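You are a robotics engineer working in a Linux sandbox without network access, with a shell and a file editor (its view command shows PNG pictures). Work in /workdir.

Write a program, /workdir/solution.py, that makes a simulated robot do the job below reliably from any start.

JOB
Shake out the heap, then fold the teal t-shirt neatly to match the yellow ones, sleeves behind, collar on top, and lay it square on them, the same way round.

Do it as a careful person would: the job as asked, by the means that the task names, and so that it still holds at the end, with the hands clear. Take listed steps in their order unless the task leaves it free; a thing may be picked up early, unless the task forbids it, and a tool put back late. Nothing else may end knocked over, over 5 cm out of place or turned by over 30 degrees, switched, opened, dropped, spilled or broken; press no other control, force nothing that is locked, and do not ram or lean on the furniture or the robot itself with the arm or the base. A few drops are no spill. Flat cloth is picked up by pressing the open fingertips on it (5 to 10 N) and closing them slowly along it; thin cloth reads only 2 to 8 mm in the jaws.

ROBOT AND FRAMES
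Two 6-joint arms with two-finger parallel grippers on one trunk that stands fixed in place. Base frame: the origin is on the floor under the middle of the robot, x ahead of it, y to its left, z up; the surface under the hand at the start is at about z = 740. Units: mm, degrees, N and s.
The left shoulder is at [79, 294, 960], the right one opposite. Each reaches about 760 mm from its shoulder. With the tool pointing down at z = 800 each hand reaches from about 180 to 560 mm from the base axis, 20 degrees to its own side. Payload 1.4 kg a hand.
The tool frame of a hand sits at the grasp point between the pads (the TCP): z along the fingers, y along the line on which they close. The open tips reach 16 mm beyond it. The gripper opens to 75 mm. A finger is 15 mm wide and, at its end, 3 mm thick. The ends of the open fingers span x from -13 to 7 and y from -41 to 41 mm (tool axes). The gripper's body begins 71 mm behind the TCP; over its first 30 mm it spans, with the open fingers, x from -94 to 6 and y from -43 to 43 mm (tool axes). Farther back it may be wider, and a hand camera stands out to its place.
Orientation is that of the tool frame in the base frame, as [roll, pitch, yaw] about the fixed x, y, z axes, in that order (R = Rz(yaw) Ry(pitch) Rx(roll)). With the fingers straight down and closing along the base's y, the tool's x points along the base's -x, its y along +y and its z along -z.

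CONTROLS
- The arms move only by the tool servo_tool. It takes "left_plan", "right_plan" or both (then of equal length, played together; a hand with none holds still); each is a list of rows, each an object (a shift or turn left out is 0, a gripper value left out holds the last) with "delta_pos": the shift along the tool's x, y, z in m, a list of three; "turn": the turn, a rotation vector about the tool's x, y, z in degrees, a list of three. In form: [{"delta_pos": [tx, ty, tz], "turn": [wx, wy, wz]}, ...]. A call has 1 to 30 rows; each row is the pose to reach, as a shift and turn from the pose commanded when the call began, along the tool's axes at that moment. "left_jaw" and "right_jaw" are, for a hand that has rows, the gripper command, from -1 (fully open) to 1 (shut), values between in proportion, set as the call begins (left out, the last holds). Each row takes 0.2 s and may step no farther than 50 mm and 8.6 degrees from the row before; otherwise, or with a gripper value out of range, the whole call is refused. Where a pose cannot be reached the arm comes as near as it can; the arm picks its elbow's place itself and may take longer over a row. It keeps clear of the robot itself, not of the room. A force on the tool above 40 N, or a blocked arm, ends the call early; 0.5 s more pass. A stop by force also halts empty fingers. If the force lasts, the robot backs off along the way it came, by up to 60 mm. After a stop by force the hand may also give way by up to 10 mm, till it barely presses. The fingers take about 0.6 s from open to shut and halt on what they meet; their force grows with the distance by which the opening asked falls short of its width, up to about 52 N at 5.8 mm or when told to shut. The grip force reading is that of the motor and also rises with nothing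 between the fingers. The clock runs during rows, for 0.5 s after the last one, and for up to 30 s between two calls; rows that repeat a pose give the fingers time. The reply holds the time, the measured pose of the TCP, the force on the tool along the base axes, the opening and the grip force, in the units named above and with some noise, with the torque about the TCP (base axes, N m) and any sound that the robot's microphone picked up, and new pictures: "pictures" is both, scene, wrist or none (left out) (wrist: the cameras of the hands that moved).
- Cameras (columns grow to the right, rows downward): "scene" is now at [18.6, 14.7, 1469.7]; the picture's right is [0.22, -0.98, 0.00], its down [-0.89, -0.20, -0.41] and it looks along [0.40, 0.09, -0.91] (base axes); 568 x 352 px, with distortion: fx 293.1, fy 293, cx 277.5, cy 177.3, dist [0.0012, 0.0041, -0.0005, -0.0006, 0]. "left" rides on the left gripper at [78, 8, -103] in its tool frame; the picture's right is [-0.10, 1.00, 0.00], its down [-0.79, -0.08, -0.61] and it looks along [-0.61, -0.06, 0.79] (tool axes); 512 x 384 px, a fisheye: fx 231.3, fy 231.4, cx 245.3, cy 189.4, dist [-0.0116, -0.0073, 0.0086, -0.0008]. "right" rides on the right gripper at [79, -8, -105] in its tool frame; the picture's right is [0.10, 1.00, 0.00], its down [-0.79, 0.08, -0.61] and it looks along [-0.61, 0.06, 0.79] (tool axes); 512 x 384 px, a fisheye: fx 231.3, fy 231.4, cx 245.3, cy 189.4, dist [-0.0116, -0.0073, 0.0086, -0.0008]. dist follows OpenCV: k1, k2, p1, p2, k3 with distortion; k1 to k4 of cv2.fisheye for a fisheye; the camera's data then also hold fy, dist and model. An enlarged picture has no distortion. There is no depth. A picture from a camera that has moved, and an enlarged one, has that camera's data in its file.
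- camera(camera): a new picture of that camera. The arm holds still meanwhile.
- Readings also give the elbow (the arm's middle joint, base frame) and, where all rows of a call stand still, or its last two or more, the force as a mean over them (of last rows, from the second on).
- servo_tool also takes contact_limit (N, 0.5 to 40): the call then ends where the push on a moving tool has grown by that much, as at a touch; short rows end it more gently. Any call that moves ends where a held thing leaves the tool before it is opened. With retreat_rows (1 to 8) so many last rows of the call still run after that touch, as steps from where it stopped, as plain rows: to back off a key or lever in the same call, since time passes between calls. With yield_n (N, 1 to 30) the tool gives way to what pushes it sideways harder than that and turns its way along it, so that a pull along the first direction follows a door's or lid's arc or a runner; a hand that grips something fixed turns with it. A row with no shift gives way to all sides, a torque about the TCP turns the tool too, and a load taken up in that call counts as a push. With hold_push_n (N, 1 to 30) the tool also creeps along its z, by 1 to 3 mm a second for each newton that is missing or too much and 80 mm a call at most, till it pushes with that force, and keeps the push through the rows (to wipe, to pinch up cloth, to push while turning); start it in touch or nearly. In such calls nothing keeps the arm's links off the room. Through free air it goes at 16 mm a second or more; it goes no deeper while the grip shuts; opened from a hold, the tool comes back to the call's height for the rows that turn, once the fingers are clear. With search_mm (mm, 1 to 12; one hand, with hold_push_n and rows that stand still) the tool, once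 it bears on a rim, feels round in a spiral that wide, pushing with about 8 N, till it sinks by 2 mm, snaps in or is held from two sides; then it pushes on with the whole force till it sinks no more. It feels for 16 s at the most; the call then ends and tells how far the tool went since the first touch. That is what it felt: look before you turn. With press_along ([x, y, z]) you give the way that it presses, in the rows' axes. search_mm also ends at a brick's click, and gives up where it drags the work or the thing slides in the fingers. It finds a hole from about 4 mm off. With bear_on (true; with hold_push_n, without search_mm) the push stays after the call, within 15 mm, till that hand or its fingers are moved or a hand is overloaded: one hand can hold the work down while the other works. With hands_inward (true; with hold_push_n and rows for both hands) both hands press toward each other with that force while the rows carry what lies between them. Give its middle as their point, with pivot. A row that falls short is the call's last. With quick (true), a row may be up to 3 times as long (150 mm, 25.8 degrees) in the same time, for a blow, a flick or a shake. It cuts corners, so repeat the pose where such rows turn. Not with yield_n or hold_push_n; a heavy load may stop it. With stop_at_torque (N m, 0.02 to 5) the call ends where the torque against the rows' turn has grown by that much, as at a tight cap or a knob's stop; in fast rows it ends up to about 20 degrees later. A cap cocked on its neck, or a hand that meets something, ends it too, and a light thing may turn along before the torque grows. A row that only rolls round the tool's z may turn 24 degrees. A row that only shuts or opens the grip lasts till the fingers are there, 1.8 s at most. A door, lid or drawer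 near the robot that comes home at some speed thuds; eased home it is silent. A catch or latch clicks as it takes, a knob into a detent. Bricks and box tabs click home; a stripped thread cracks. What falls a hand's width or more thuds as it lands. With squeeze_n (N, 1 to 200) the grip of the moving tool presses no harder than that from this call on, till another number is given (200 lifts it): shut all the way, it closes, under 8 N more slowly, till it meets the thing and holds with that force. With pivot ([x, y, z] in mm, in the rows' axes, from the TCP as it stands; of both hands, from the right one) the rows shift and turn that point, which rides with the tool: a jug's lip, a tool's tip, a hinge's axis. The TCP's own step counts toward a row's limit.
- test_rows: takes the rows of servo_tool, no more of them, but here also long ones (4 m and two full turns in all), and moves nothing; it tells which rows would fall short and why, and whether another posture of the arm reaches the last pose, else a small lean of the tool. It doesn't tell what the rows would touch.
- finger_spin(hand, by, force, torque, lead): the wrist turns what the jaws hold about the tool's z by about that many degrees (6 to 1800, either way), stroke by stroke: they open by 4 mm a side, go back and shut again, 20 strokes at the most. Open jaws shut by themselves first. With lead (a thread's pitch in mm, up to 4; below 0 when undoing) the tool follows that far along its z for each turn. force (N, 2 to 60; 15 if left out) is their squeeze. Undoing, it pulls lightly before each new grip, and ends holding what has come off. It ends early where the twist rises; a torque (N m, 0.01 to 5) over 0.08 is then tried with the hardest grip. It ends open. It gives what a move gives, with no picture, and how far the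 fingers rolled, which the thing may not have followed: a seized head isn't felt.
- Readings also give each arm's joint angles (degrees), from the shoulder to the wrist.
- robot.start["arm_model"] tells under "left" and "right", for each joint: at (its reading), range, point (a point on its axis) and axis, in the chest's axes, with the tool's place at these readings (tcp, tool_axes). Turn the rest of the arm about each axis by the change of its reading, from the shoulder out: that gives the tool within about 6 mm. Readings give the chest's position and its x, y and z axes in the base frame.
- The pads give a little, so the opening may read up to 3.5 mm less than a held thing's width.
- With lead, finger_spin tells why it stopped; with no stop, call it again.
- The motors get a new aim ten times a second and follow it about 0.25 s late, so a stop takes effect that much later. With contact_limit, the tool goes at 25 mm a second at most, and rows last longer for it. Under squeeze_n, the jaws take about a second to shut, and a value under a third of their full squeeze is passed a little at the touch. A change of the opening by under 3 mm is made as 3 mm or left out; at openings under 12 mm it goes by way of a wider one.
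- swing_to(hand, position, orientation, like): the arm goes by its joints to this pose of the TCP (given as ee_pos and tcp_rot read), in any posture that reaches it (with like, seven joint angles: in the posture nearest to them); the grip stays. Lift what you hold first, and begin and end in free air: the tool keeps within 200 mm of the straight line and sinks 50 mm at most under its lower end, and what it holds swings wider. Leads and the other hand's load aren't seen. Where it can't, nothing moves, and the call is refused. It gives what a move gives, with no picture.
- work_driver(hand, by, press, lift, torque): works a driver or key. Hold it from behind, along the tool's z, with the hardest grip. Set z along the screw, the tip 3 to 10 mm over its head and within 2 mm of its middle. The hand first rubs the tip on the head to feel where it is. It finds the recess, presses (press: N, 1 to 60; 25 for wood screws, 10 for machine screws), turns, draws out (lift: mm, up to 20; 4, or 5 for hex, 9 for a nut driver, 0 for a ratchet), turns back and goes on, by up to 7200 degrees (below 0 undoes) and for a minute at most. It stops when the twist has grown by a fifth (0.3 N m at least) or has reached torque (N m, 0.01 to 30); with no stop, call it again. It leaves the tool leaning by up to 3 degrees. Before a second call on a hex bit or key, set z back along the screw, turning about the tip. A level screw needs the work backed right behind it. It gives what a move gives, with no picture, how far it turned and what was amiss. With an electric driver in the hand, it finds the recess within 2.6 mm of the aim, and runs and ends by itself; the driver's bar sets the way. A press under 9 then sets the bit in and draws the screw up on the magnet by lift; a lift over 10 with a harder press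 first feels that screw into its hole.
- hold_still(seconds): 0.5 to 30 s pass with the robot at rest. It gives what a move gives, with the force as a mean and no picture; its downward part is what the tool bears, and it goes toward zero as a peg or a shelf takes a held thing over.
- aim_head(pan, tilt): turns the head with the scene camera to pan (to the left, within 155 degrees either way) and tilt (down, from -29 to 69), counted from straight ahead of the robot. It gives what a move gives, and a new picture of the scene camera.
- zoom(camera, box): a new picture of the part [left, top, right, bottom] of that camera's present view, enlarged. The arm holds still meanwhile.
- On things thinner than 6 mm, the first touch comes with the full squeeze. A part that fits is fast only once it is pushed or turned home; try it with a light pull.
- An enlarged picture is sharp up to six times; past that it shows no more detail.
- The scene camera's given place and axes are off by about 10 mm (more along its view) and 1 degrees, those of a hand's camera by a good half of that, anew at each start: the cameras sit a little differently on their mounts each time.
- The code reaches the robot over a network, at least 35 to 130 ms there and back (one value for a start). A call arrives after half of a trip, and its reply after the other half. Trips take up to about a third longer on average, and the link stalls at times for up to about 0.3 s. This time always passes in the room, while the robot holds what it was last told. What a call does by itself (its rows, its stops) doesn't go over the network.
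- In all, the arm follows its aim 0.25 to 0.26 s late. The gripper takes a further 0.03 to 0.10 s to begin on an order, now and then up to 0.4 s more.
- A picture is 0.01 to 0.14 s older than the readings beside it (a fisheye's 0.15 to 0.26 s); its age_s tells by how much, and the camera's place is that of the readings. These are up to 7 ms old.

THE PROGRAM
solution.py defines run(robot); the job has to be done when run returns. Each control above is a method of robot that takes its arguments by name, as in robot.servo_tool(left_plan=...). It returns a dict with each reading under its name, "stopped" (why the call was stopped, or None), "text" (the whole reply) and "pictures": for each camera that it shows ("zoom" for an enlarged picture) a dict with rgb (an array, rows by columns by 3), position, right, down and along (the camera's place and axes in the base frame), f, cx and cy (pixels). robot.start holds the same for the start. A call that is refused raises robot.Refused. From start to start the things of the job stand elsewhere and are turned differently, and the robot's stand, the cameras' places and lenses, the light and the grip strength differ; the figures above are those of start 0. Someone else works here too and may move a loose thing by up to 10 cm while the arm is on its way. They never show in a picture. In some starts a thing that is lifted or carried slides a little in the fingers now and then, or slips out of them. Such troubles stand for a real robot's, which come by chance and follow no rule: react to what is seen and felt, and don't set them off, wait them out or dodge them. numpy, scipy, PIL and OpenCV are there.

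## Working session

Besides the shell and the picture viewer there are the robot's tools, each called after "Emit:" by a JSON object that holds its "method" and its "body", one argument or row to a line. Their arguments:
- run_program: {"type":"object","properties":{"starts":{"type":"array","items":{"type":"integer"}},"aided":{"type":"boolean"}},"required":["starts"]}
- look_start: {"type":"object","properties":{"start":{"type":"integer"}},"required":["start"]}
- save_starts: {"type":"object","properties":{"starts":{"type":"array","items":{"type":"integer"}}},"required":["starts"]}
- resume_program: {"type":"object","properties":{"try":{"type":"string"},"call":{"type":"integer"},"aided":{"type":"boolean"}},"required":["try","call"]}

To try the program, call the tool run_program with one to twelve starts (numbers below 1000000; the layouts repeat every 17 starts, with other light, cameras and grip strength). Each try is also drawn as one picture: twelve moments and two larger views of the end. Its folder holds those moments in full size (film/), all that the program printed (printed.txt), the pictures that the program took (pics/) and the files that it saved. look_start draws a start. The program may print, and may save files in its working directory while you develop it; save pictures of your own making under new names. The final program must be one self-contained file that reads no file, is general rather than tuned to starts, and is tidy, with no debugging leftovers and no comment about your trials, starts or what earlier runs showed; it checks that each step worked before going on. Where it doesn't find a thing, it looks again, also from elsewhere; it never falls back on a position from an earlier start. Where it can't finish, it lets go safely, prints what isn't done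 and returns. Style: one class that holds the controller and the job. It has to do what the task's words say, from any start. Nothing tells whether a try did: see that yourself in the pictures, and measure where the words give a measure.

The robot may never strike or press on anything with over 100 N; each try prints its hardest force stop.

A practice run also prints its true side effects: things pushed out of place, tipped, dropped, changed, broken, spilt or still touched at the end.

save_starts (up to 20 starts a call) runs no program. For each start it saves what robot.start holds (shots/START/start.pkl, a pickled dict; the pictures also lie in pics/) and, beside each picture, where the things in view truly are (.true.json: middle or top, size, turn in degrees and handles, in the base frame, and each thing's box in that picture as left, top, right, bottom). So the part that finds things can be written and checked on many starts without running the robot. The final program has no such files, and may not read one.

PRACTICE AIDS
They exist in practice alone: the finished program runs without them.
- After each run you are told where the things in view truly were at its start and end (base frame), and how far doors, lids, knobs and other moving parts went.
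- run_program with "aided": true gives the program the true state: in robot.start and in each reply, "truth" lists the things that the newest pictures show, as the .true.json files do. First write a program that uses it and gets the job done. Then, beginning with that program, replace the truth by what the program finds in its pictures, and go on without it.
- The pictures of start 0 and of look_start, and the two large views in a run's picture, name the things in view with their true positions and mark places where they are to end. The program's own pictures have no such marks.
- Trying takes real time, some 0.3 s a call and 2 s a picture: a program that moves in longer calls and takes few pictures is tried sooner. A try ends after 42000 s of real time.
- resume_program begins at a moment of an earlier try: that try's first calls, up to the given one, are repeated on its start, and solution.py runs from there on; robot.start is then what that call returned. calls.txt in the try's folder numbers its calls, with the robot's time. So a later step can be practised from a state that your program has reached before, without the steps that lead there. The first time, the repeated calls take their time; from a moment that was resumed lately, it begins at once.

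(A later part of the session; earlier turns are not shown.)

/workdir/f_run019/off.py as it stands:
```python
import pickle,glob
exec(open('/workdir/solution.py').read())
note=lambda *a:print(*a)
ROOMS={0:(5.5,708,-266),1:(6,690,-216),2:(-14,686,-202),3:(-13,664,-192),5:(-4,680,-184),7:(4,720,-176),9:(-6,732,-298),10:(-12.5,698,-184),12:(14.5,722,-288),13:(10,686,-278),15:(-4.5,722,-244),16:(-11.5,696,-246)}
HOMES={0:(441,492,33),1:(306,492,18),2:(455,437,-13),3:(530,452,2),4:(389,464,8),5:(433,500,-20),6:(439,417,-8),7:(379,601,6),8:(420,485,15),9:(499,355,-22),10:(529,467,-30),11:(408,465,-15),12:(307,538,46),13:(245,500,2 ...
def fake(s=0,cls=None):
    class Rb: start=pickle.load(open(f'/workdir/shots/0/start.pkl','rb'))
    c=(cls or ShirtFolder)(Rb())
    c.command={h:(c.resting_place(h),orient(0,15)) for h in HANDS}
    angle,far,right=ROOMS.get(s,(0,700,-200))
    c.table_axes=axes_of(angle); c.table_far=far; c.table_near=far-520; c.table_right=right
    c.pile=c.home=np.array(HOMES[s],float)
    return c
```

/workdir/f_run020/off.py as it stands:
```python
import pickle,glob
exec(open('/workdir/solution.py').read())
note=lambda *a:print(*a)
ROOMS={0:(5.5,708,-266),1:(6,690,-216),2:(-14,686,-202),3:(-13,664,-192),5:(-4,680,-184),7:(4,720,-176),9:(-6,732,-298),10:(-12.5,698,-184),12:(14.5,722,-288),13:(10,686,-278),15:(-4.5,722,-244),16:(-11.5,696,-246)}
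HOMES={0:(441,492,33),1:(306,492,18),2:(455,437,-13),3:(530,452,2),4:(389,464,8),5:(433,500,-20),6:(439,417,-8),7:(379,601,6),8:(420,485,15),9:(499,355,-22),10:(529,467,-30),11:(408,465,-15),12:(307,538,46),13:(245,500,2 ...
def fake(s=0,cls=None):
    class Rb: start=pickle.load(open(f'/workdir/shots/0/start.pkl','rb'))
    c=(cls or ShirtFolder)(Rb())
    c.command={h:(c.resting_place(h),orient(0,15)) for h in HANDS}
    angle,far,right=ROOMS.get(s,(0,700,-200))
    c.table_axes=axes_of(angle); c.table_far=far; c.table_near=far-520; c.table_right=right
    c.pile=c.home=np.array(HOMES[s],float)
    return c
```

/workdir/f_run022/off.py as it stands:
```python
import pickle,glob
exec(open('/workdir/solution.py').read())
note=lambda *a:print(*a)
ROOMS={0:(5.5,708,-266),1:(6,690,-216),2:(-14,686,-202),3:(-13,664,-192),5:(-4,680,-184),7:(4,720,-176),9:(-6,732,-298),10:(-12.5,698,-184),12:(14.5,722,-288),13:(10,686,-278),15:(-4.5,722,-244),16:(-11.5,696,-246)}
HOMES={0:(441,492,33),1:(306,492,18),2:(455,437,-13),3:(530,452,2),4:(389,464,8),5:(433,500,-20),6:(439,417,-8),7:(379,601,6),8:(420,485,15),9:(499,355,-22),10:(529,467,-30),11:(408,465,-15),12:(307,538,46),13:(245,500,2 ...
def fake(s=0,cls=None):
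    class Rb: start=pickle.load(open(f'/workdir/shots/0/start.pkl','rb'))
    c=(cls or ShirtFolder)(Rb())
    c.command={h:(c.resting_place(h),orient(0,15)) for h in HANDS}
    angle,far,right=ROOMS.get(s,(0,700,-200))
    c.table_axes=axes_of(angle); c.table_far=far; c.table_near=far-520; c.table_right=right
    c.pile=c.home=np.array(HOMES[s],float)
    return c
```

View /workdir/m1.png

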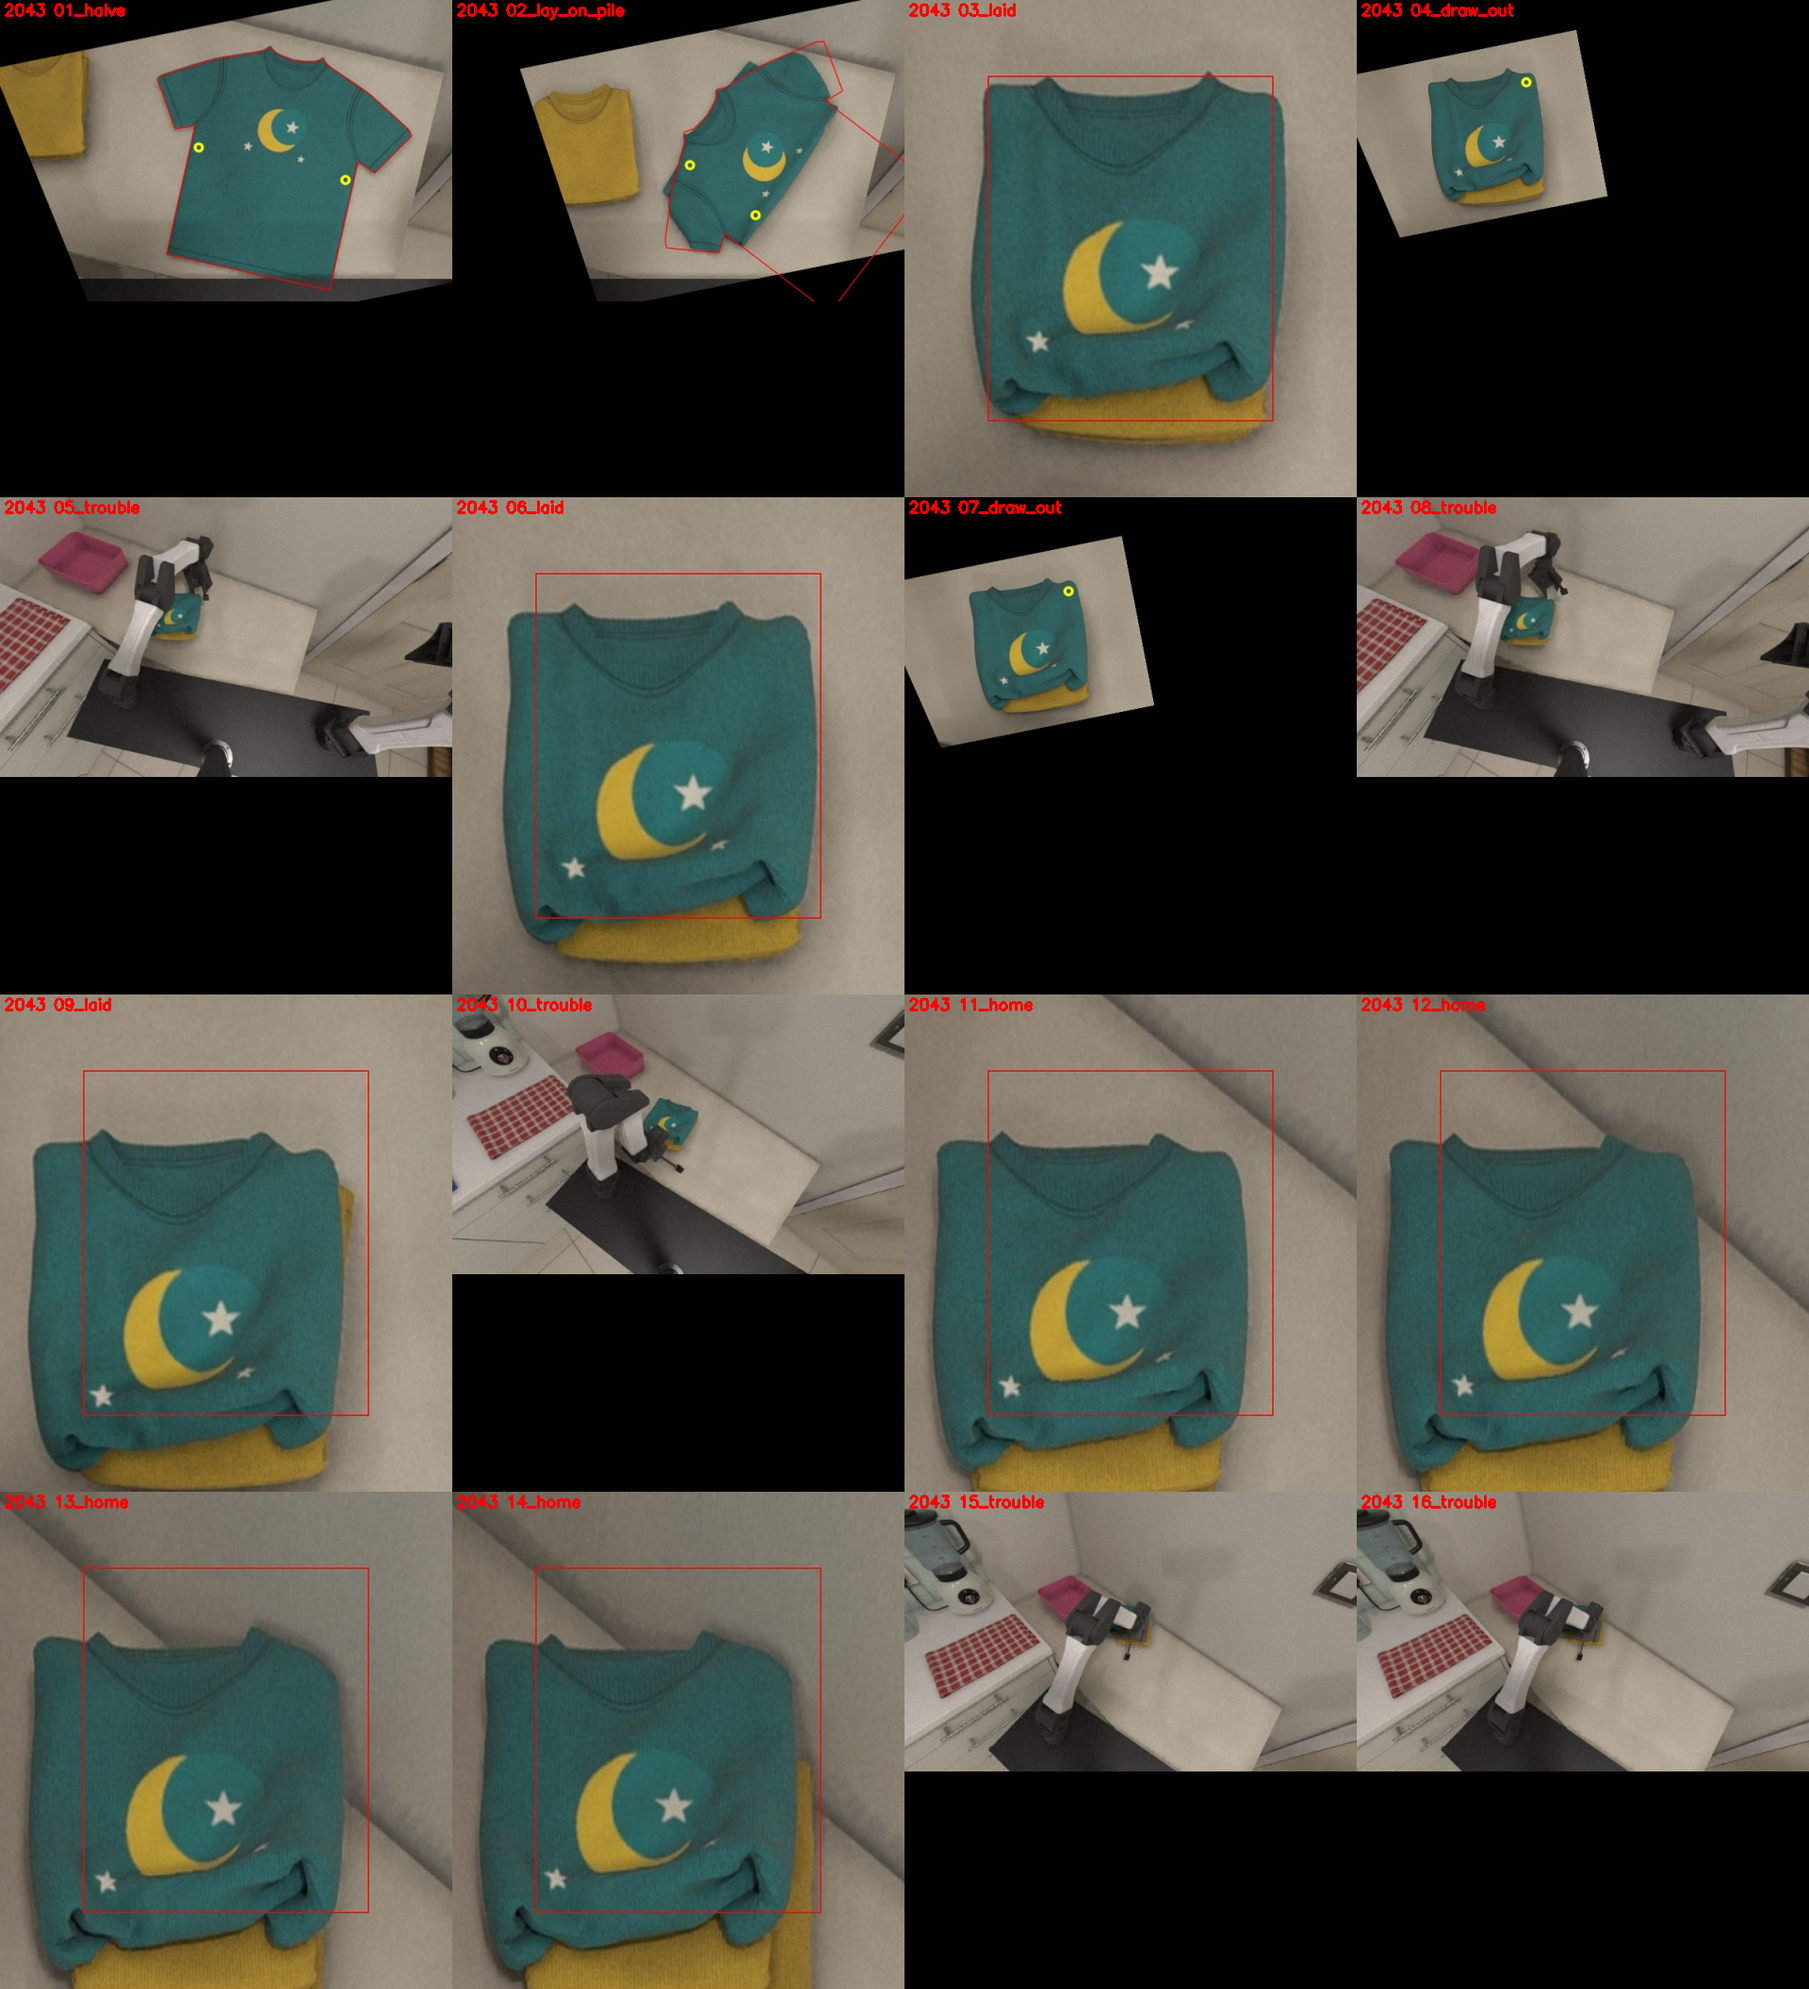

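```bash
cd /workdir; for d in runs/019_start* runs/020_start* runs/021_start* runs/022_start*; do f=$d/log.txt; grep -q "OP lay_on" $f || continue; echo ${d#runs/} $(grep -A4 "OP lay_on" $f | grep held | head -1 | sed 's/.*real=[0-9]* //; s/p=\[[^]]*\]//g; s/F=\[[^]]*\]//g') $(grep -A8 "OP lay_on" $f | grep carried | tail -1 | sed 's/.*real=[0-9]* //; s/p=\[[^]]*\]//g; s/F=\[[^]]*\]//g') $(grep -B4 "OP lay_on" $f | grep FIT | tail -1 | sed 's/.*gaps [0-9.]* [0-9.]* //; s/\] .*/]/') $(grep -A2 "OP lay_on" $f | grep "aim r" | head -1| sed 's/.*shift//') $(grep ^LAID $f | head -1 | sed 's/.*top/top/; s/corners.*//'); done
```

```text
019_start0 | r d=[ 5 -2 0] w=6.5 | l d=[ 3 -8 3] w=7.2 | r d=[-1 -2 17] w=6.0 | l d=[-3 -5 8] w=7.0 [212.5 215.8] aim r [ 1.5 -5.8 -9.1] top 51.0 neck [103 -12 1]
019_start1 | r d=[7 7 2] w=5.0 | l d=[ 0 -6 -1] w=7.0 | r d=[ 1 -2 10] w=4.6 | l d=[-3 -7 12] w=6.7 [206.2 215. ] aim r [0.5 3.1 2.3] top 41.0 neck [111 0 0]
019_start10 | r d=[12 0 2] w=6.4 | l d=[-5 -2 -1] w=6.5 | r d=[ 3 -5 8] w=5.1 | l d=[-6 -8 13] w=6.2 [219.1 217.9] aim r [-0.1 1.7 -0.3] top 44.0 neck [110 -4 2]
019_start13 | r d=[6 4 4] w=6.3 | l d=[ 3 -5 0] w=8.4 | r d=[ 2 3 19] w=4.8 | l d=[ 1 -6 10] w=7.8 [231.5 216.9] aim r [ -0.3 -10.2 -5.5] top 42.0 neck [103 16 7]
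019_start15 | r d=[9 8 2] w=4.6 | l d=[ 3 -7 3] w=5.3 | r d=[-1 -6 8] w=4.1 | l d=[-11 -6 5] w=5.1 [218.2 214.8] aim r [3.5 3.8 1. ] top 43.0 neck [100 -10 1]
019_start4 | r d=[6 8 2] w=6.7 | l d=[-3 -3 0] w=6.7 | r d=[ 3 -6 5] w=6.3 | l d=[-8 -9 10] w=6.3 [217.4 214. ] aim r [2.3 6.1 4.1] top 45.0 neck [100 1 1]
019_start8 | r d=[10 4 4] w=4.3 | l d=[-1 -5 0] w=6.4 | r d=[-2 -2 19] w=4.1 | l d=[-1 -6 10] w=6.2 [217.5 215.9] aim r [-5.7 -8.6 -4.4] top 53.0 neck [113 7 0]
020_start0 | r d=[6 4 2] w=6.5 | l d=[ 1 -8 2] w=8.5 | r d=[ 2 4 -5] w=6.0 | l d=[-9 -2 3] w=8.0 [220.5 224.4] aim r [ 4. -9.3 -7.9] top 38.0 neck [95 12 5]
020_start10 | r d=[ 9 10 3] w=6.4 | l d=[-4 -3 1] w=6.4 | r d=[ 7 5 -6] w=5.4 | l d=[-11 -1 4] w=6.2 [215.3 213.2] aim r [ 0.6 2.7 -0.7] top 43.0 neck [113 -3 1]
020_start13 | r d=[12 21 13] w=4.6 | l d=[ 1 -4 -1] w=6.1 | r d=[ 1 4 -10] w=4.4 | l d=[-8 -2 2] w=5.2 [217.1 213.4] aim r None top 34.0 neck [119 15 -2]
020_start14 | r d=[ 6 11 7] w=6.4 | l d=[ 1 -4 0] w=5.8 | r d=[ 3 7 -1] w=6.4 | l d=[-11 -2 2] w=5.4 [216.6 216.8] aim r None top 35.0 neck [102 21 1]
020_start16 | r d=[17 23 17] w=6.2 | l d=[-3 -2 2] w=5.5 | r d=[ 2 4 -8] w=5.5 | l d=[-8 0 2] w=5.5 [226.9 220.6] aim r None top 43.0 neck [103 4 4]
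020_start3 | r d=[10 5 5] w=5.9 | l d=[ 6 -7 5] w=5.3 | r d=[ 4 4 -7] w=5.6 | l d=[-9 0 3] w=5.0 [230.4 228.7] aim r [ 4.4 -5.1 -7.2] top 37.0 neck [99 0 10]
020_start4 | r d=[2 7 1] w=4.1 | l d=[-2 -4 2] w=6.3 | r d=[ 0 5 -9] w=3.6 | l d=[-7 0 3] w=6.1 [218.8 212.4] aim r [0.6 7.8 5.2] top 34.0 neck [119 7 -4]
020_start6 | r d=[ 6 11 6] w=4.8 | l d=[-2 -3 3] w=4.8 | r d=[ -2 2 -10] w=4.5 | l d=[-7 1 1] w=4.5 [215.2 211.7] aim r None top 39.0 neck [110 5 1]
020_start8 | r d=[3 1 4] w=5.0 | l d=[-1 -4 0] w=5.5 | r d=[ 1 6 -10] w=4.6 | l d=[-10 1 2] w=5.2 [215.2 216.4] aim r [ -4.8 -10.3 -4.8] top 41.0 neck [117 -2 -1]
020_start9 | r d=[11 6 5] w=4.2 | l d=[ 7 -10 8] w=4.8 | r d=[ 4 6 -7] w=3.8 | l d=[-11 0 5] w=4.5 [210.6 202.5] aim r [1.6 1.9 1.8] top 38.0 neck [122 -10 -8]
021_start1021 | r d=[3 9 2] w=3.8 | l d=[ 5 -9 2] w=6.8 | r d=[-1 0 9] w=3.6 | l d=[ -8 -10 -2] w=6.1 [232.1 223.7] [3.7 3.1 3.1] top 46.0 neck [89 6 10]
021_start1022 | r d=[11 14 9] w=6.6 | l d=[-4 -2 0] w=6.4 | r d=[ 2 -2 12] w=6.2 | l d=[-5 -8 8] w=6.2 [223.3 216.4] [-1.5 -4.2 -3.2]
021_start1025 | r d=[11 12 8] w=4.5 | l d=[ 2 -6 1] w=4.9 | r d=[-2 -2 14] w=4.1 | l d=[ -7 -10 -1] w=4.7 [224.7 210.3] [-1.3 -5.6 -3.9] top 37.0 neck [107 -3 4]
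021_start1027 | r d=[7 4 0] w=4.9 | l d=[ 0 -4 2] w=7.6 | r d=[ 1 -2 10] w=4.6 | l d=[ 2 -6 13] w=7.0 [216.2 226.9] [3.8 6. 3.4] top 33.0 neck [101 3 5]
021_start1029 | r d=[11 8 5] w=4.4 | l d=[ 3 -3 5] w=5.2 | r d=[-1 -2 12] w=4.2 | l d=[-5 -5 9] w=5.0 [212.2 215.7] [ 3.3 -0.9 0.7] top 35.0 neck [112 -7 1]
021_start1032 | r d=[11 22 11] w=4.4 | l d=[ 0 -4 1] w=7.0 | r d=[ 3 0 15] w=4.1 | l d=[-4 -3 11] w=6.7 [219. 216.] [ -0.4 -13.1 -7.7] top 38.0 neck [106 4 1]
021_start1034 | r d=[ 9 12 6] w=4.8 | l d=[ 4 -5 1] w=6.4 | r d=[ 1 3 17] w=4.6 | l d=[ 0 -6 11] w=6.2 [212.5 213. ] [ 1.8 -1.6 -0.9] top 38.0 neck [107 -4 1]
021_start1035 | r d=[9 9 6] w=6.1 | l d=[ 2 -6 2] w=5.4 | r d=[ 3 -3 13] w=4.8 | l d=[ -8 -10 7] w=5.1 [228.9 217. ] [3.6 1.2 2.3] top 39.0 neck [99 -8 4]
021_start1036 | r d=[16 15 9] w=4.8 | l d=[ 4 -5 0] w=4.3 | r d=[-3 -1 13] w=4.5 | l d=[-4 -8 8] w=4.2 [211.1 216.6] [ -0.2 -10.6 -7. ] top 46.0 neck [113 -20 1]
021_start11 | r d=[15 9 8] w=6.4 | l d=[ 0 -4 0] w=4.9 | r d=[ 3 -2 17] w=4.9 | l d=[ -1 -10 13] w=4.8 [217.3 218.2] [-0.2 -4.4 -2.5] top 44.0 neck [111 4 1]
021_start33 | r d=[12 17 10] w=5.6 | l d=[-1 -3 2] w=4.9 | r d=[ 2 4 15] w=5.2 | l d=[ 2 -5 13] w=4.9 [220. 220.] [-4.7 -7.6 -7.1] top 46.0 neck [106 -8 1]
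022_start2040 | r d=[13 18 11] w=6.5 | l d=[-1 -4 1] w=8.7 | r d=[ 3 0 19] w=5.1 | l d=[-6 -6 6] w=7.6 [217.5 213. ] [-0.7 -9.8 -5.4] top 41.0 neck [113 6 0]
022_start2042 | r d=[12 15 10] w=6.5 | l d=[ 1 -5 2] w=5.3 | r d=[ 1 2 18] w=4.9 | l d=[-5 -5 8] w=4.9 [223.2 216.2] [-0.7 -3. -1.6] top 37.0 neck [106 7 1]
022_start2043 | r d=[15 16 10] w=6.2 | l d=[ 2 -6 1] w=6.0 | r d=[ 6 0 19] w=5.2 | l d=[-3 -8 12] w=4.9 [223.6 215.6] [ 0.2 -6.2 -2.6] top 54.0 neck [111 4 1]
022_start2044 | r d=[5 7 1] w=5.2 | l d=[ 0 -6 2] w=5.2 | r d=[ 2 -5 8] w=4.8 | l d=[-4 -8 12] w=4.8 [220.6 221.1] [5.8 3.6 4.9] top 40.0 neck [107 -9 6]
022_start2047 | r d=[5 8 2] w=6.4 | l d=[-1 -4 2] w=5.2 | r d=[ 2 -4 8] w=6.0 | l d=[-8 -9 7] w=5.2 [219.1 215.9] [3.8 5.5 3.8] top 38.0 neck [97 1 2]
022_start2049 | r d=[11 6 4] w=4.8 | l d=[ 0 -3 3] w=6.0 | r d=[ 2 -5 9] w=4.8 | l d=[-8 -5 6] w=5.2 [211.2 210.5] [ 4.3 -2.4 0.6] top 44.0 neck [111 -2 1]
022_start2050 | r d=[12 7 6] w=4.8 | l d=[ 0 -5 1] w=6.2 | r d=[ 0 -5 12] w=4.3 | l d=[-4 -6 11] w=5.3 [217.4 210.2] [0.2 3.9 2. ] top 43.0 neck [110 0 1]
022_start2052 | r d=[10 20 10] w=4.3 | l d=[ 3 -5 2] w=7.3 | r d=[ 1 -4 11] w=4.3 | l d=[-4 -6 12] w=7.3 [226.9 220. ] [ -1.6 -14.9 -8.3] top 39.0 neck [104 2 7]
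022_start2053 | r d=[12 19 12] w=4.6 | l d=[ 3 -6 2] w=6.3 | r d=[ 0 -1 18] w=4.3 | l d=[-8 -6 8] w=6.2 [229.2 217.2] [ 0.2 -11.6 -5. ] top 44.0 neck [103 7 5]
022_start2054 | r d=[ 8 13 6] w=6.8 | l d=[ 2 -4 1] w=5.4 | r d=[ 6 1 14] w=6.3 | l d=[-3 -6 8] w=5.2 [211.3 214.5] [ 0.6 -2.3 -1.4] top 39.0 neck [104 -2 1]
```

```bash
cd /workdir; for d in runs/021_start{1021,1025,1027,1032,11} runs/022_start20{40,42,43,44,47,49,52,53}; do f=$d/log.txt; echo ${d#runs/} $(grep "OP halve" $f | sed "s/.*'right': array//"); grep -A3 "OP halve" $f | grep -E "aim r|held" | sed 's/.*| r/   r/' ; grep -A3 "OP lay_on" $f | grep -E "OP|aim r|held" | sed 's/.*real=[0-9]*//; s/| l.*//; s/, .left.: array[^}]*//'; done; cat f/jo.py | head -40
```

```text
021_start1021 ([417.1, -17.4, 740. ])} {'left': '-85/0/0', 'right': '-75/-15/0'}
  aim r [ 1.4  2.1 -0.3  0.1 -2.6 -0.8] q [ 0.4 -0.2  0.3 -1.5  1.   0.8] shift [ 1.4  2.1 -0.3]
   r p=[417 -13 743] d=[2 6 0] F=[-1  0 -1] w=3.1
OP lay_on_pile {'right': array([311.6, -60.3, 741. ])} {'right': '52/35/0', 'left': '52/-10/0'}
  aim r None q [ 0.4 -0.2  0.3 -1.5  1.   0.8] shift [3.7 3.1 3.1]
 | r p=[311 -55 742] d=[3 9 2] F=[ 2  1 -4] w=3.8 
021_start1025 ([397. , -68.9, 740. ])} {'left': '-98/5/0', 'right': '82/0/0'}
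  aim r [ 1.8 -5.4 -2.1 -0.6  2.3  3. ] q [-0.5  0.4 -0.1  1.2 -0.6 -3.2] shift [ 1.8 -5.4 -2.1]
   r p=[399 -64 745] d=[3 0 1] F=[3 2 1] w=2.5
OP lay_on_pile {'right': array([313.4, -60. , 741. ])} {'right': '52/35/0', 'left': '52/-10/0'}
  aim r None q [-0.5  0.4 -0.1  1.2 -0.6 -3.2] shift [-1.3 -5.6 -3.9]
 | r p=[326 -42 755] d=[11 12  8] F=[ 1  0 -2] w=4.5 
021_start1027 ([472.4, 5.7, 740. ])} {'left': '-89/0/0', 'right': '-79/-15/0'}
  aim r [-0.6  4.1  2.   3.2 -2.7  4.6] q [-0.  -0.1  0.2 -2.  -1.6 -4.4] shift [-0.6  4.1  2. ]
   r p=[473   7 738] d=[ 0  5 -2] F=[ 9  5 -1] w=3.4
OP lay_on_pile {'right': array([306.4, -51.6, 741. ])} {'right': '55/35/0', 'left': '55/-10/0'}
  aim r None q [-0.  -0.1  0.2 -2.  -1.6 -4.4] shift [3.8 6.  3.4]
 | r p=[309 -53 740] d=[7 4 0] F=[ 0  2 -3] w=4.9 
021_start1032 ([492.4, -6. , 740. ])} {'left': '-76/5/0', 'right': '-76/-5/0'}
  aim r [-2.9 -9.  -9.8 -4.4  1.6  2.8] q [ 0.2  0.7  0.1  1.6  2.7 -2.2] shift [-2.9 -9.  -9.8]
   r p=[495   2 753] d=[ 0 -1  2] F=[-8 -5  0] w=3.3
OP lay_on_pile {'right': array([316.4, -49.2, 741. ])} {'right': '54/35/0', 'left': '54/-10/0'}
  aim r None q [ 0.2  0.7  0.1  1.6  2.7 -2.2] shift [ -0.4 -13.1  -7.7]
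 | r p=[328 -14 762] d=[11 22 11] F=[ 2  4 -1] w=4.4 
021_start11 ([ 419.1, -131.5, 740. ])} {'left': '-85/5/0', 'right': '-85/-5/0'}
  aim r [-1.6 -4.7 -1.8 -0.1  1.   0.8] q [-0.4  0.2  0.   0.6 -0.  -1. ] shift [-1.6 -4.7 -1.8]
   r p=[ 422 -125  743] d=[2 1 0] F=[ 0 -1  0] w=2.1
OP lay_on_pile {'right': array([310.5, -57.1, 741. ])} {'right': '56/35/0', 'left': '56/-10/0'}
  aim r None q [-0.4  0.2  0.   0.6 -0.  -1. ] shift [-0.2 -4.4 -2.5]
 | r p=[325 -43 754] d=[15  9  8] F=[ 0  0 -2] w=6.4 
022_start2040 ([460.3, -73.3, 740. ])} {'left': '-87/5/0', 'right': '-77/0/0'}
  aim r [-2.2 -8.4 -3.1 -1.6  3.1  3.2] q [-0.5  0.5 -0.2  1.9  0.4 -3.1] shift [-2.2 -8.4 -3.1]
   r p=[461 -64 746] d=[-1  1  1] F=[-5 -4  1] w=3.6
OP lay_on_pile {'right': array([313. , -57.2, 741. ])} {'right': '53/35/0', 'left': '53/-10/0'}
  aim r None q [-0.5  0.5 -0.2  1.9  0.4 -3.1] shift [-0.7 -9.8 -5.4]
 | r p=[327 -30 759] d=[13 18 11] F=[2 4 0] w=6.5 
022_start2042 ([ 404. , -188.1, 740. ])} {'left': '-104/5/0', 'right': '-94/-5/0'}
  aim r [-1.2 -0.9  0.4 -0.5  1.7  2.3] q [ 0.   0.2 -0.4  1.2  0.2 -1.8] shift [-1.2 -0.9  0.4]
   r p=[ 405 -185  744] d=[0 2 2] F=[-1 -1  2] w=4.2
OP lay_on_pile {'right': array([318.5, -58.7, 741. ])} {'right': '52/35/0', 'left': '52/-10/0'}
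  aim r None q [ 0.   0.2 -0.4  1.2  0.2 -1.8] shift [-0.7 -3.  -1.6]
 | r p=[332 -41 755] d=[12 15 10] F=[ 2  2 -1] w=6.5 
022_start2043 ([ 386. , -142.4, 740. ])} {'left': '-102/5/0', 'right': '-92/-20/0'}
  aim r [-0.8 -5.7 -2.4 -1.4  1.4 -0.3] q [-0.2  0.2 -0.2  1.1  1.   0.1] shift [-0.8 -5.7 -2.4]
   r p=[ 391 -131  745] d=[4 6 1] F=[ 2  0 -1] w=2.9
OP lay_on_pile {'right': array([315.8, -58.4, 741. ])} {'right': '53/35/0', 'left': '53/-10/0'}
  aim r None q [-0.2  0.2 -0.2  1.1  1.   0.1] shift [ 0.2 -6.2 -2.6]
 | r p=[330 -36 755] d=[15 16 10] F=[0 0 0] w=6.2 
022_start2044 ([462. , -97.3, 740. ])} {'left': '-88/5/0', 'right': '-78/5/0'}
  aim r [ 2.   2.6  1.7 -0.5 -3.5  1.6] q [ 0.7 -0.4  0.2 -1.7  1.5 -0.9] shift [2.  2.6 1.7]
   r p=[462 -99 741] d=[2 1 1] F=[5 3 2] w=3.2
OP lay_on_pile {'right': array([308.2, -58.8, 741. ])} {'right': '55/35/0', 'left': '55/-10/0'}
  aim r None q [ 0.7 -0.4  0.2 -1.7  1.5 -0.9] shift [5.8 3.6 4.9]
 | r p=[307 -56 739] d=[5 7 1] F=[ 1  2 -3] w=5.2 
022_start2047 ([473.5, 6.6, 740. ])} {'left': '-89/0/0', 'right': '-79/-15/0'}
  aim r [-2.7  4.8  2.3  2.5 -3.3  5.2] q [ 0.3 -0.2  0.2 -1.9 -0.9 -4.8] shift [-2.7  4.8  2.3]
   r p=[476   7 738] d=[ 0  5 -1] F=[7 3 0] w=3.2
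OP lay_on_pile {'right': array([306.5, -51.9, 741. ])} {'right': '53/35/0', 'left': '53/-10/0'}
  aim r None q [ 0.3 -0.2  0.2 -1.9 -0.9 -4.8] shift [3.8 5.5 3.8]
 | r p=[308 -50 741] d=[5 8 2] F=[ 1  2 -4] w=6.4 
022_start2049 ([ 422.6, -187.1, 740. ])} {'left': '-97/5/0', 'right': '-97/-15/0'}
  aim r [-0.3 -3.3 -1.4 -0.9 -1.2  2.5] q [ 0.  -0.   0.1 -0.5  1.  -2.3] shift [-0.3 -3.3 -1.4]
   r p=[ 422 -180  743] d=[-1  4 -1] F=[-3  1  0] w=2.8
OP lay_on_pile {'right': array([308.3, -65.8, 741. ])} {'right': '57/35/0', 'left': '57/-10/0'}
  aim r None q [ 0.  -0.   0.1 -0.5  1.  -2.3] shift [ 4.3 -2.4  0.6]
 | r p=[315 -58 746] d=[11  6  4] F=[ 0  2 -3] w=4.8 
022_start2052 ([490.5, -5.9, 740. ])} {'left': '-76/0/0', 'right': '-76/-10/0'}
  aim r [ -3.7 -10.4  -9.   -5.2   2.1   2.6] q [ 0.2  0.6  0.   2.2  3.1 -1.9] shift [ -3.7 -10.4  -9. ]
   r p=[500   9 752] d=[5 4 1] F=[10  5  0] w=3.0
OP lay_on_pile {'right': array([320.2, -55.5, 741. ])} {'right': '53/35/0', 'left': '53/-10/0'}
  aim r None q [ 0.2  0.6  0.   2.2  3.1 -1.9] shift [ -1.6 -14.9  -8.3]
 | r p=[332 -20 762] d=[10 20 10] F=[ 3  4 -1] w=4.3 
022_start2053 ([442.1, -40.1, 740. ])} {'left': '-82/0/0', 'right': '-72/0/0'}
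  aim r [ -0.2 -12.1  -3.3  -2.9   1.6  -0.4] q [-0.5  0.3 -0.   1.8  1.7 -0. ] shift [ -0.2 -12.1  -3.3]
   r p=[443 -27 746] d=[1 2 1] F=[-1  0  1] w=3.4
OP lay_on_pile {'right': array([316.1, -55.4, 741. ])} {'right': '53/35/0', 'left': '53/-10/0'}
  aim r None q [-0.5  0.3 -0.   1.8  1.7 -0. ] shift [  0.2 -11.6  -5. ]
 | r p=[328 -25 760] d=[12 19 12] F=[ 3  3 -2] w=4.6 
exec(open('off.py').read())
import json,sys
sys.path.insert(0,'/workdir/dev')
from mont import mont
def pic(f):
    d=json.load(open(f[:-4]+'.json')); d['rgb']=cv2.imread(f)[...,::-1].copy()
    for k in ('position','right','down','along'): d[k]=np.array(d[k])
    return d
def jac(hand,tip,rot):
    tcp,x,z,base=tip-rot@TIP,rot[:,0],rot[:,2],SHOULDER[hand]
    wrist=tcp-44*x-166.3*z
    out=(wrist-base)*[1,1,0]; out/=length_of(out); n=np.cross(UP,out)
    link=lambda a: out*np.sin(a)+UP*np.cos(a)
    pitch=np.arctan2(z@out,z[2]); fourth=wrist-WRIST_LINK*link(pitch); sh=base+20*out
    ahead,h=(fourth-sh)@out,fourth[2]-base[2]; span,fore=np.hypot(ahead,h),np.hypot(FOREARM,ELBOW_SET)
    bend=np.arccos(np.clip((span**2-UPPER_ARM**2-fore**2)/(2*UPPER_ARM*fore),-1,1))
    q2=np.arctan2(ahead,h)-np.arctan2(fore*np.sin(bend),UPPER_ARM+fore*np.cos(bend))
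    J=[(base,UP),(sh,n),(sh+UPPER_ARM*link(q2),n),(fourth,n),(wrist,link(pitch+np.pi/2)),(wrist,z)]
    return np.array([np.r_[np.radians(np.cross(a,tip-p)),a] for p,a in J]).T
def setup(run,s):
    st=pickle.load(open(f'/workdir/shots/{s}/start.pkl','rb'))
    c=fake(s%17); c.D=f'/workdir/runs/{run:03d}_start{s}/'; c.rel={}
    c.reply=dict(st)
    for h in HANDS:
        tip,rot=c.measured(h); v=mounted(st['pictures'][h],np.zeros(6))
        c.rel[h]=(v['axes'].T@(tip-v['eye']),v['axes'].T@rot)
    return c
def goto(c,h,f):
    p=pic(f); v=mounted(p,np.zeros(6)); tip=v['eye']+v['axes']@c.rel[h][0]; rot=Rotation.from_matrix(v['axes']@c.rel[h][1]).as_matrix()
    c.reply=c.reply|{'pictures':{h:p},h+'_ee_pos':tip-rot@TIP,h+'_tcp_rot':Rotation.from_matrix(rot).as_euler('xyz',degrees=True)}
    c.robot.camera=lambda camera:c.reply
    return tip,rot
def usemap(c,f):
    rgb=cv2.imread(c.D+f)[...,::-1].copy()
    cells=ndimage.binary_dilation(ndimage.binary_fill_holes(largest(teal(rgb))),np.ones((3,3)))
    c.rim_distance=CELL*(ndimage.distance_transform_edt(~cells)-ndimage.distance_transform_edt(cells))
```

```bash
cd /workdir/f; sed -n 40,80p jo.py; ls ../runs/022_start2052/pics | head -40; ls ../shots
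```

```text
000_left.json
000_left.png
000_right.json
000_right.png
000_scene.json
000_scene.png
002_left.json
002_left.png
003_right.json
003_right.png
005_scene.json
005_scene.png
006_scene.json
006_scene.png
007_scene.json
007_scene.png
008_scene.json
008_scene.png
010_scene.json
010_scene.png
011_zoom.json
011_zoom.png
013_scene.json
013_scene.png
014_zoom.json
014_zoom.png
015_scene.json
015_scene.png
016_zoom.json
016_zoom.png
017_left.json
017_left.png
017_right.json
017_right.png
017_scene.json
017_scene.png
031_scene.json
031_scene.png
032_zoom.json
032_zoom.png
0
1
10
1000
1001
101
11
118
12
123456
13
135
14
15
16
17
18
19
2
20003
3
31337
33
4
4242
5
50
500000
5002
6
67
7
77777
8
84
9
999999
```

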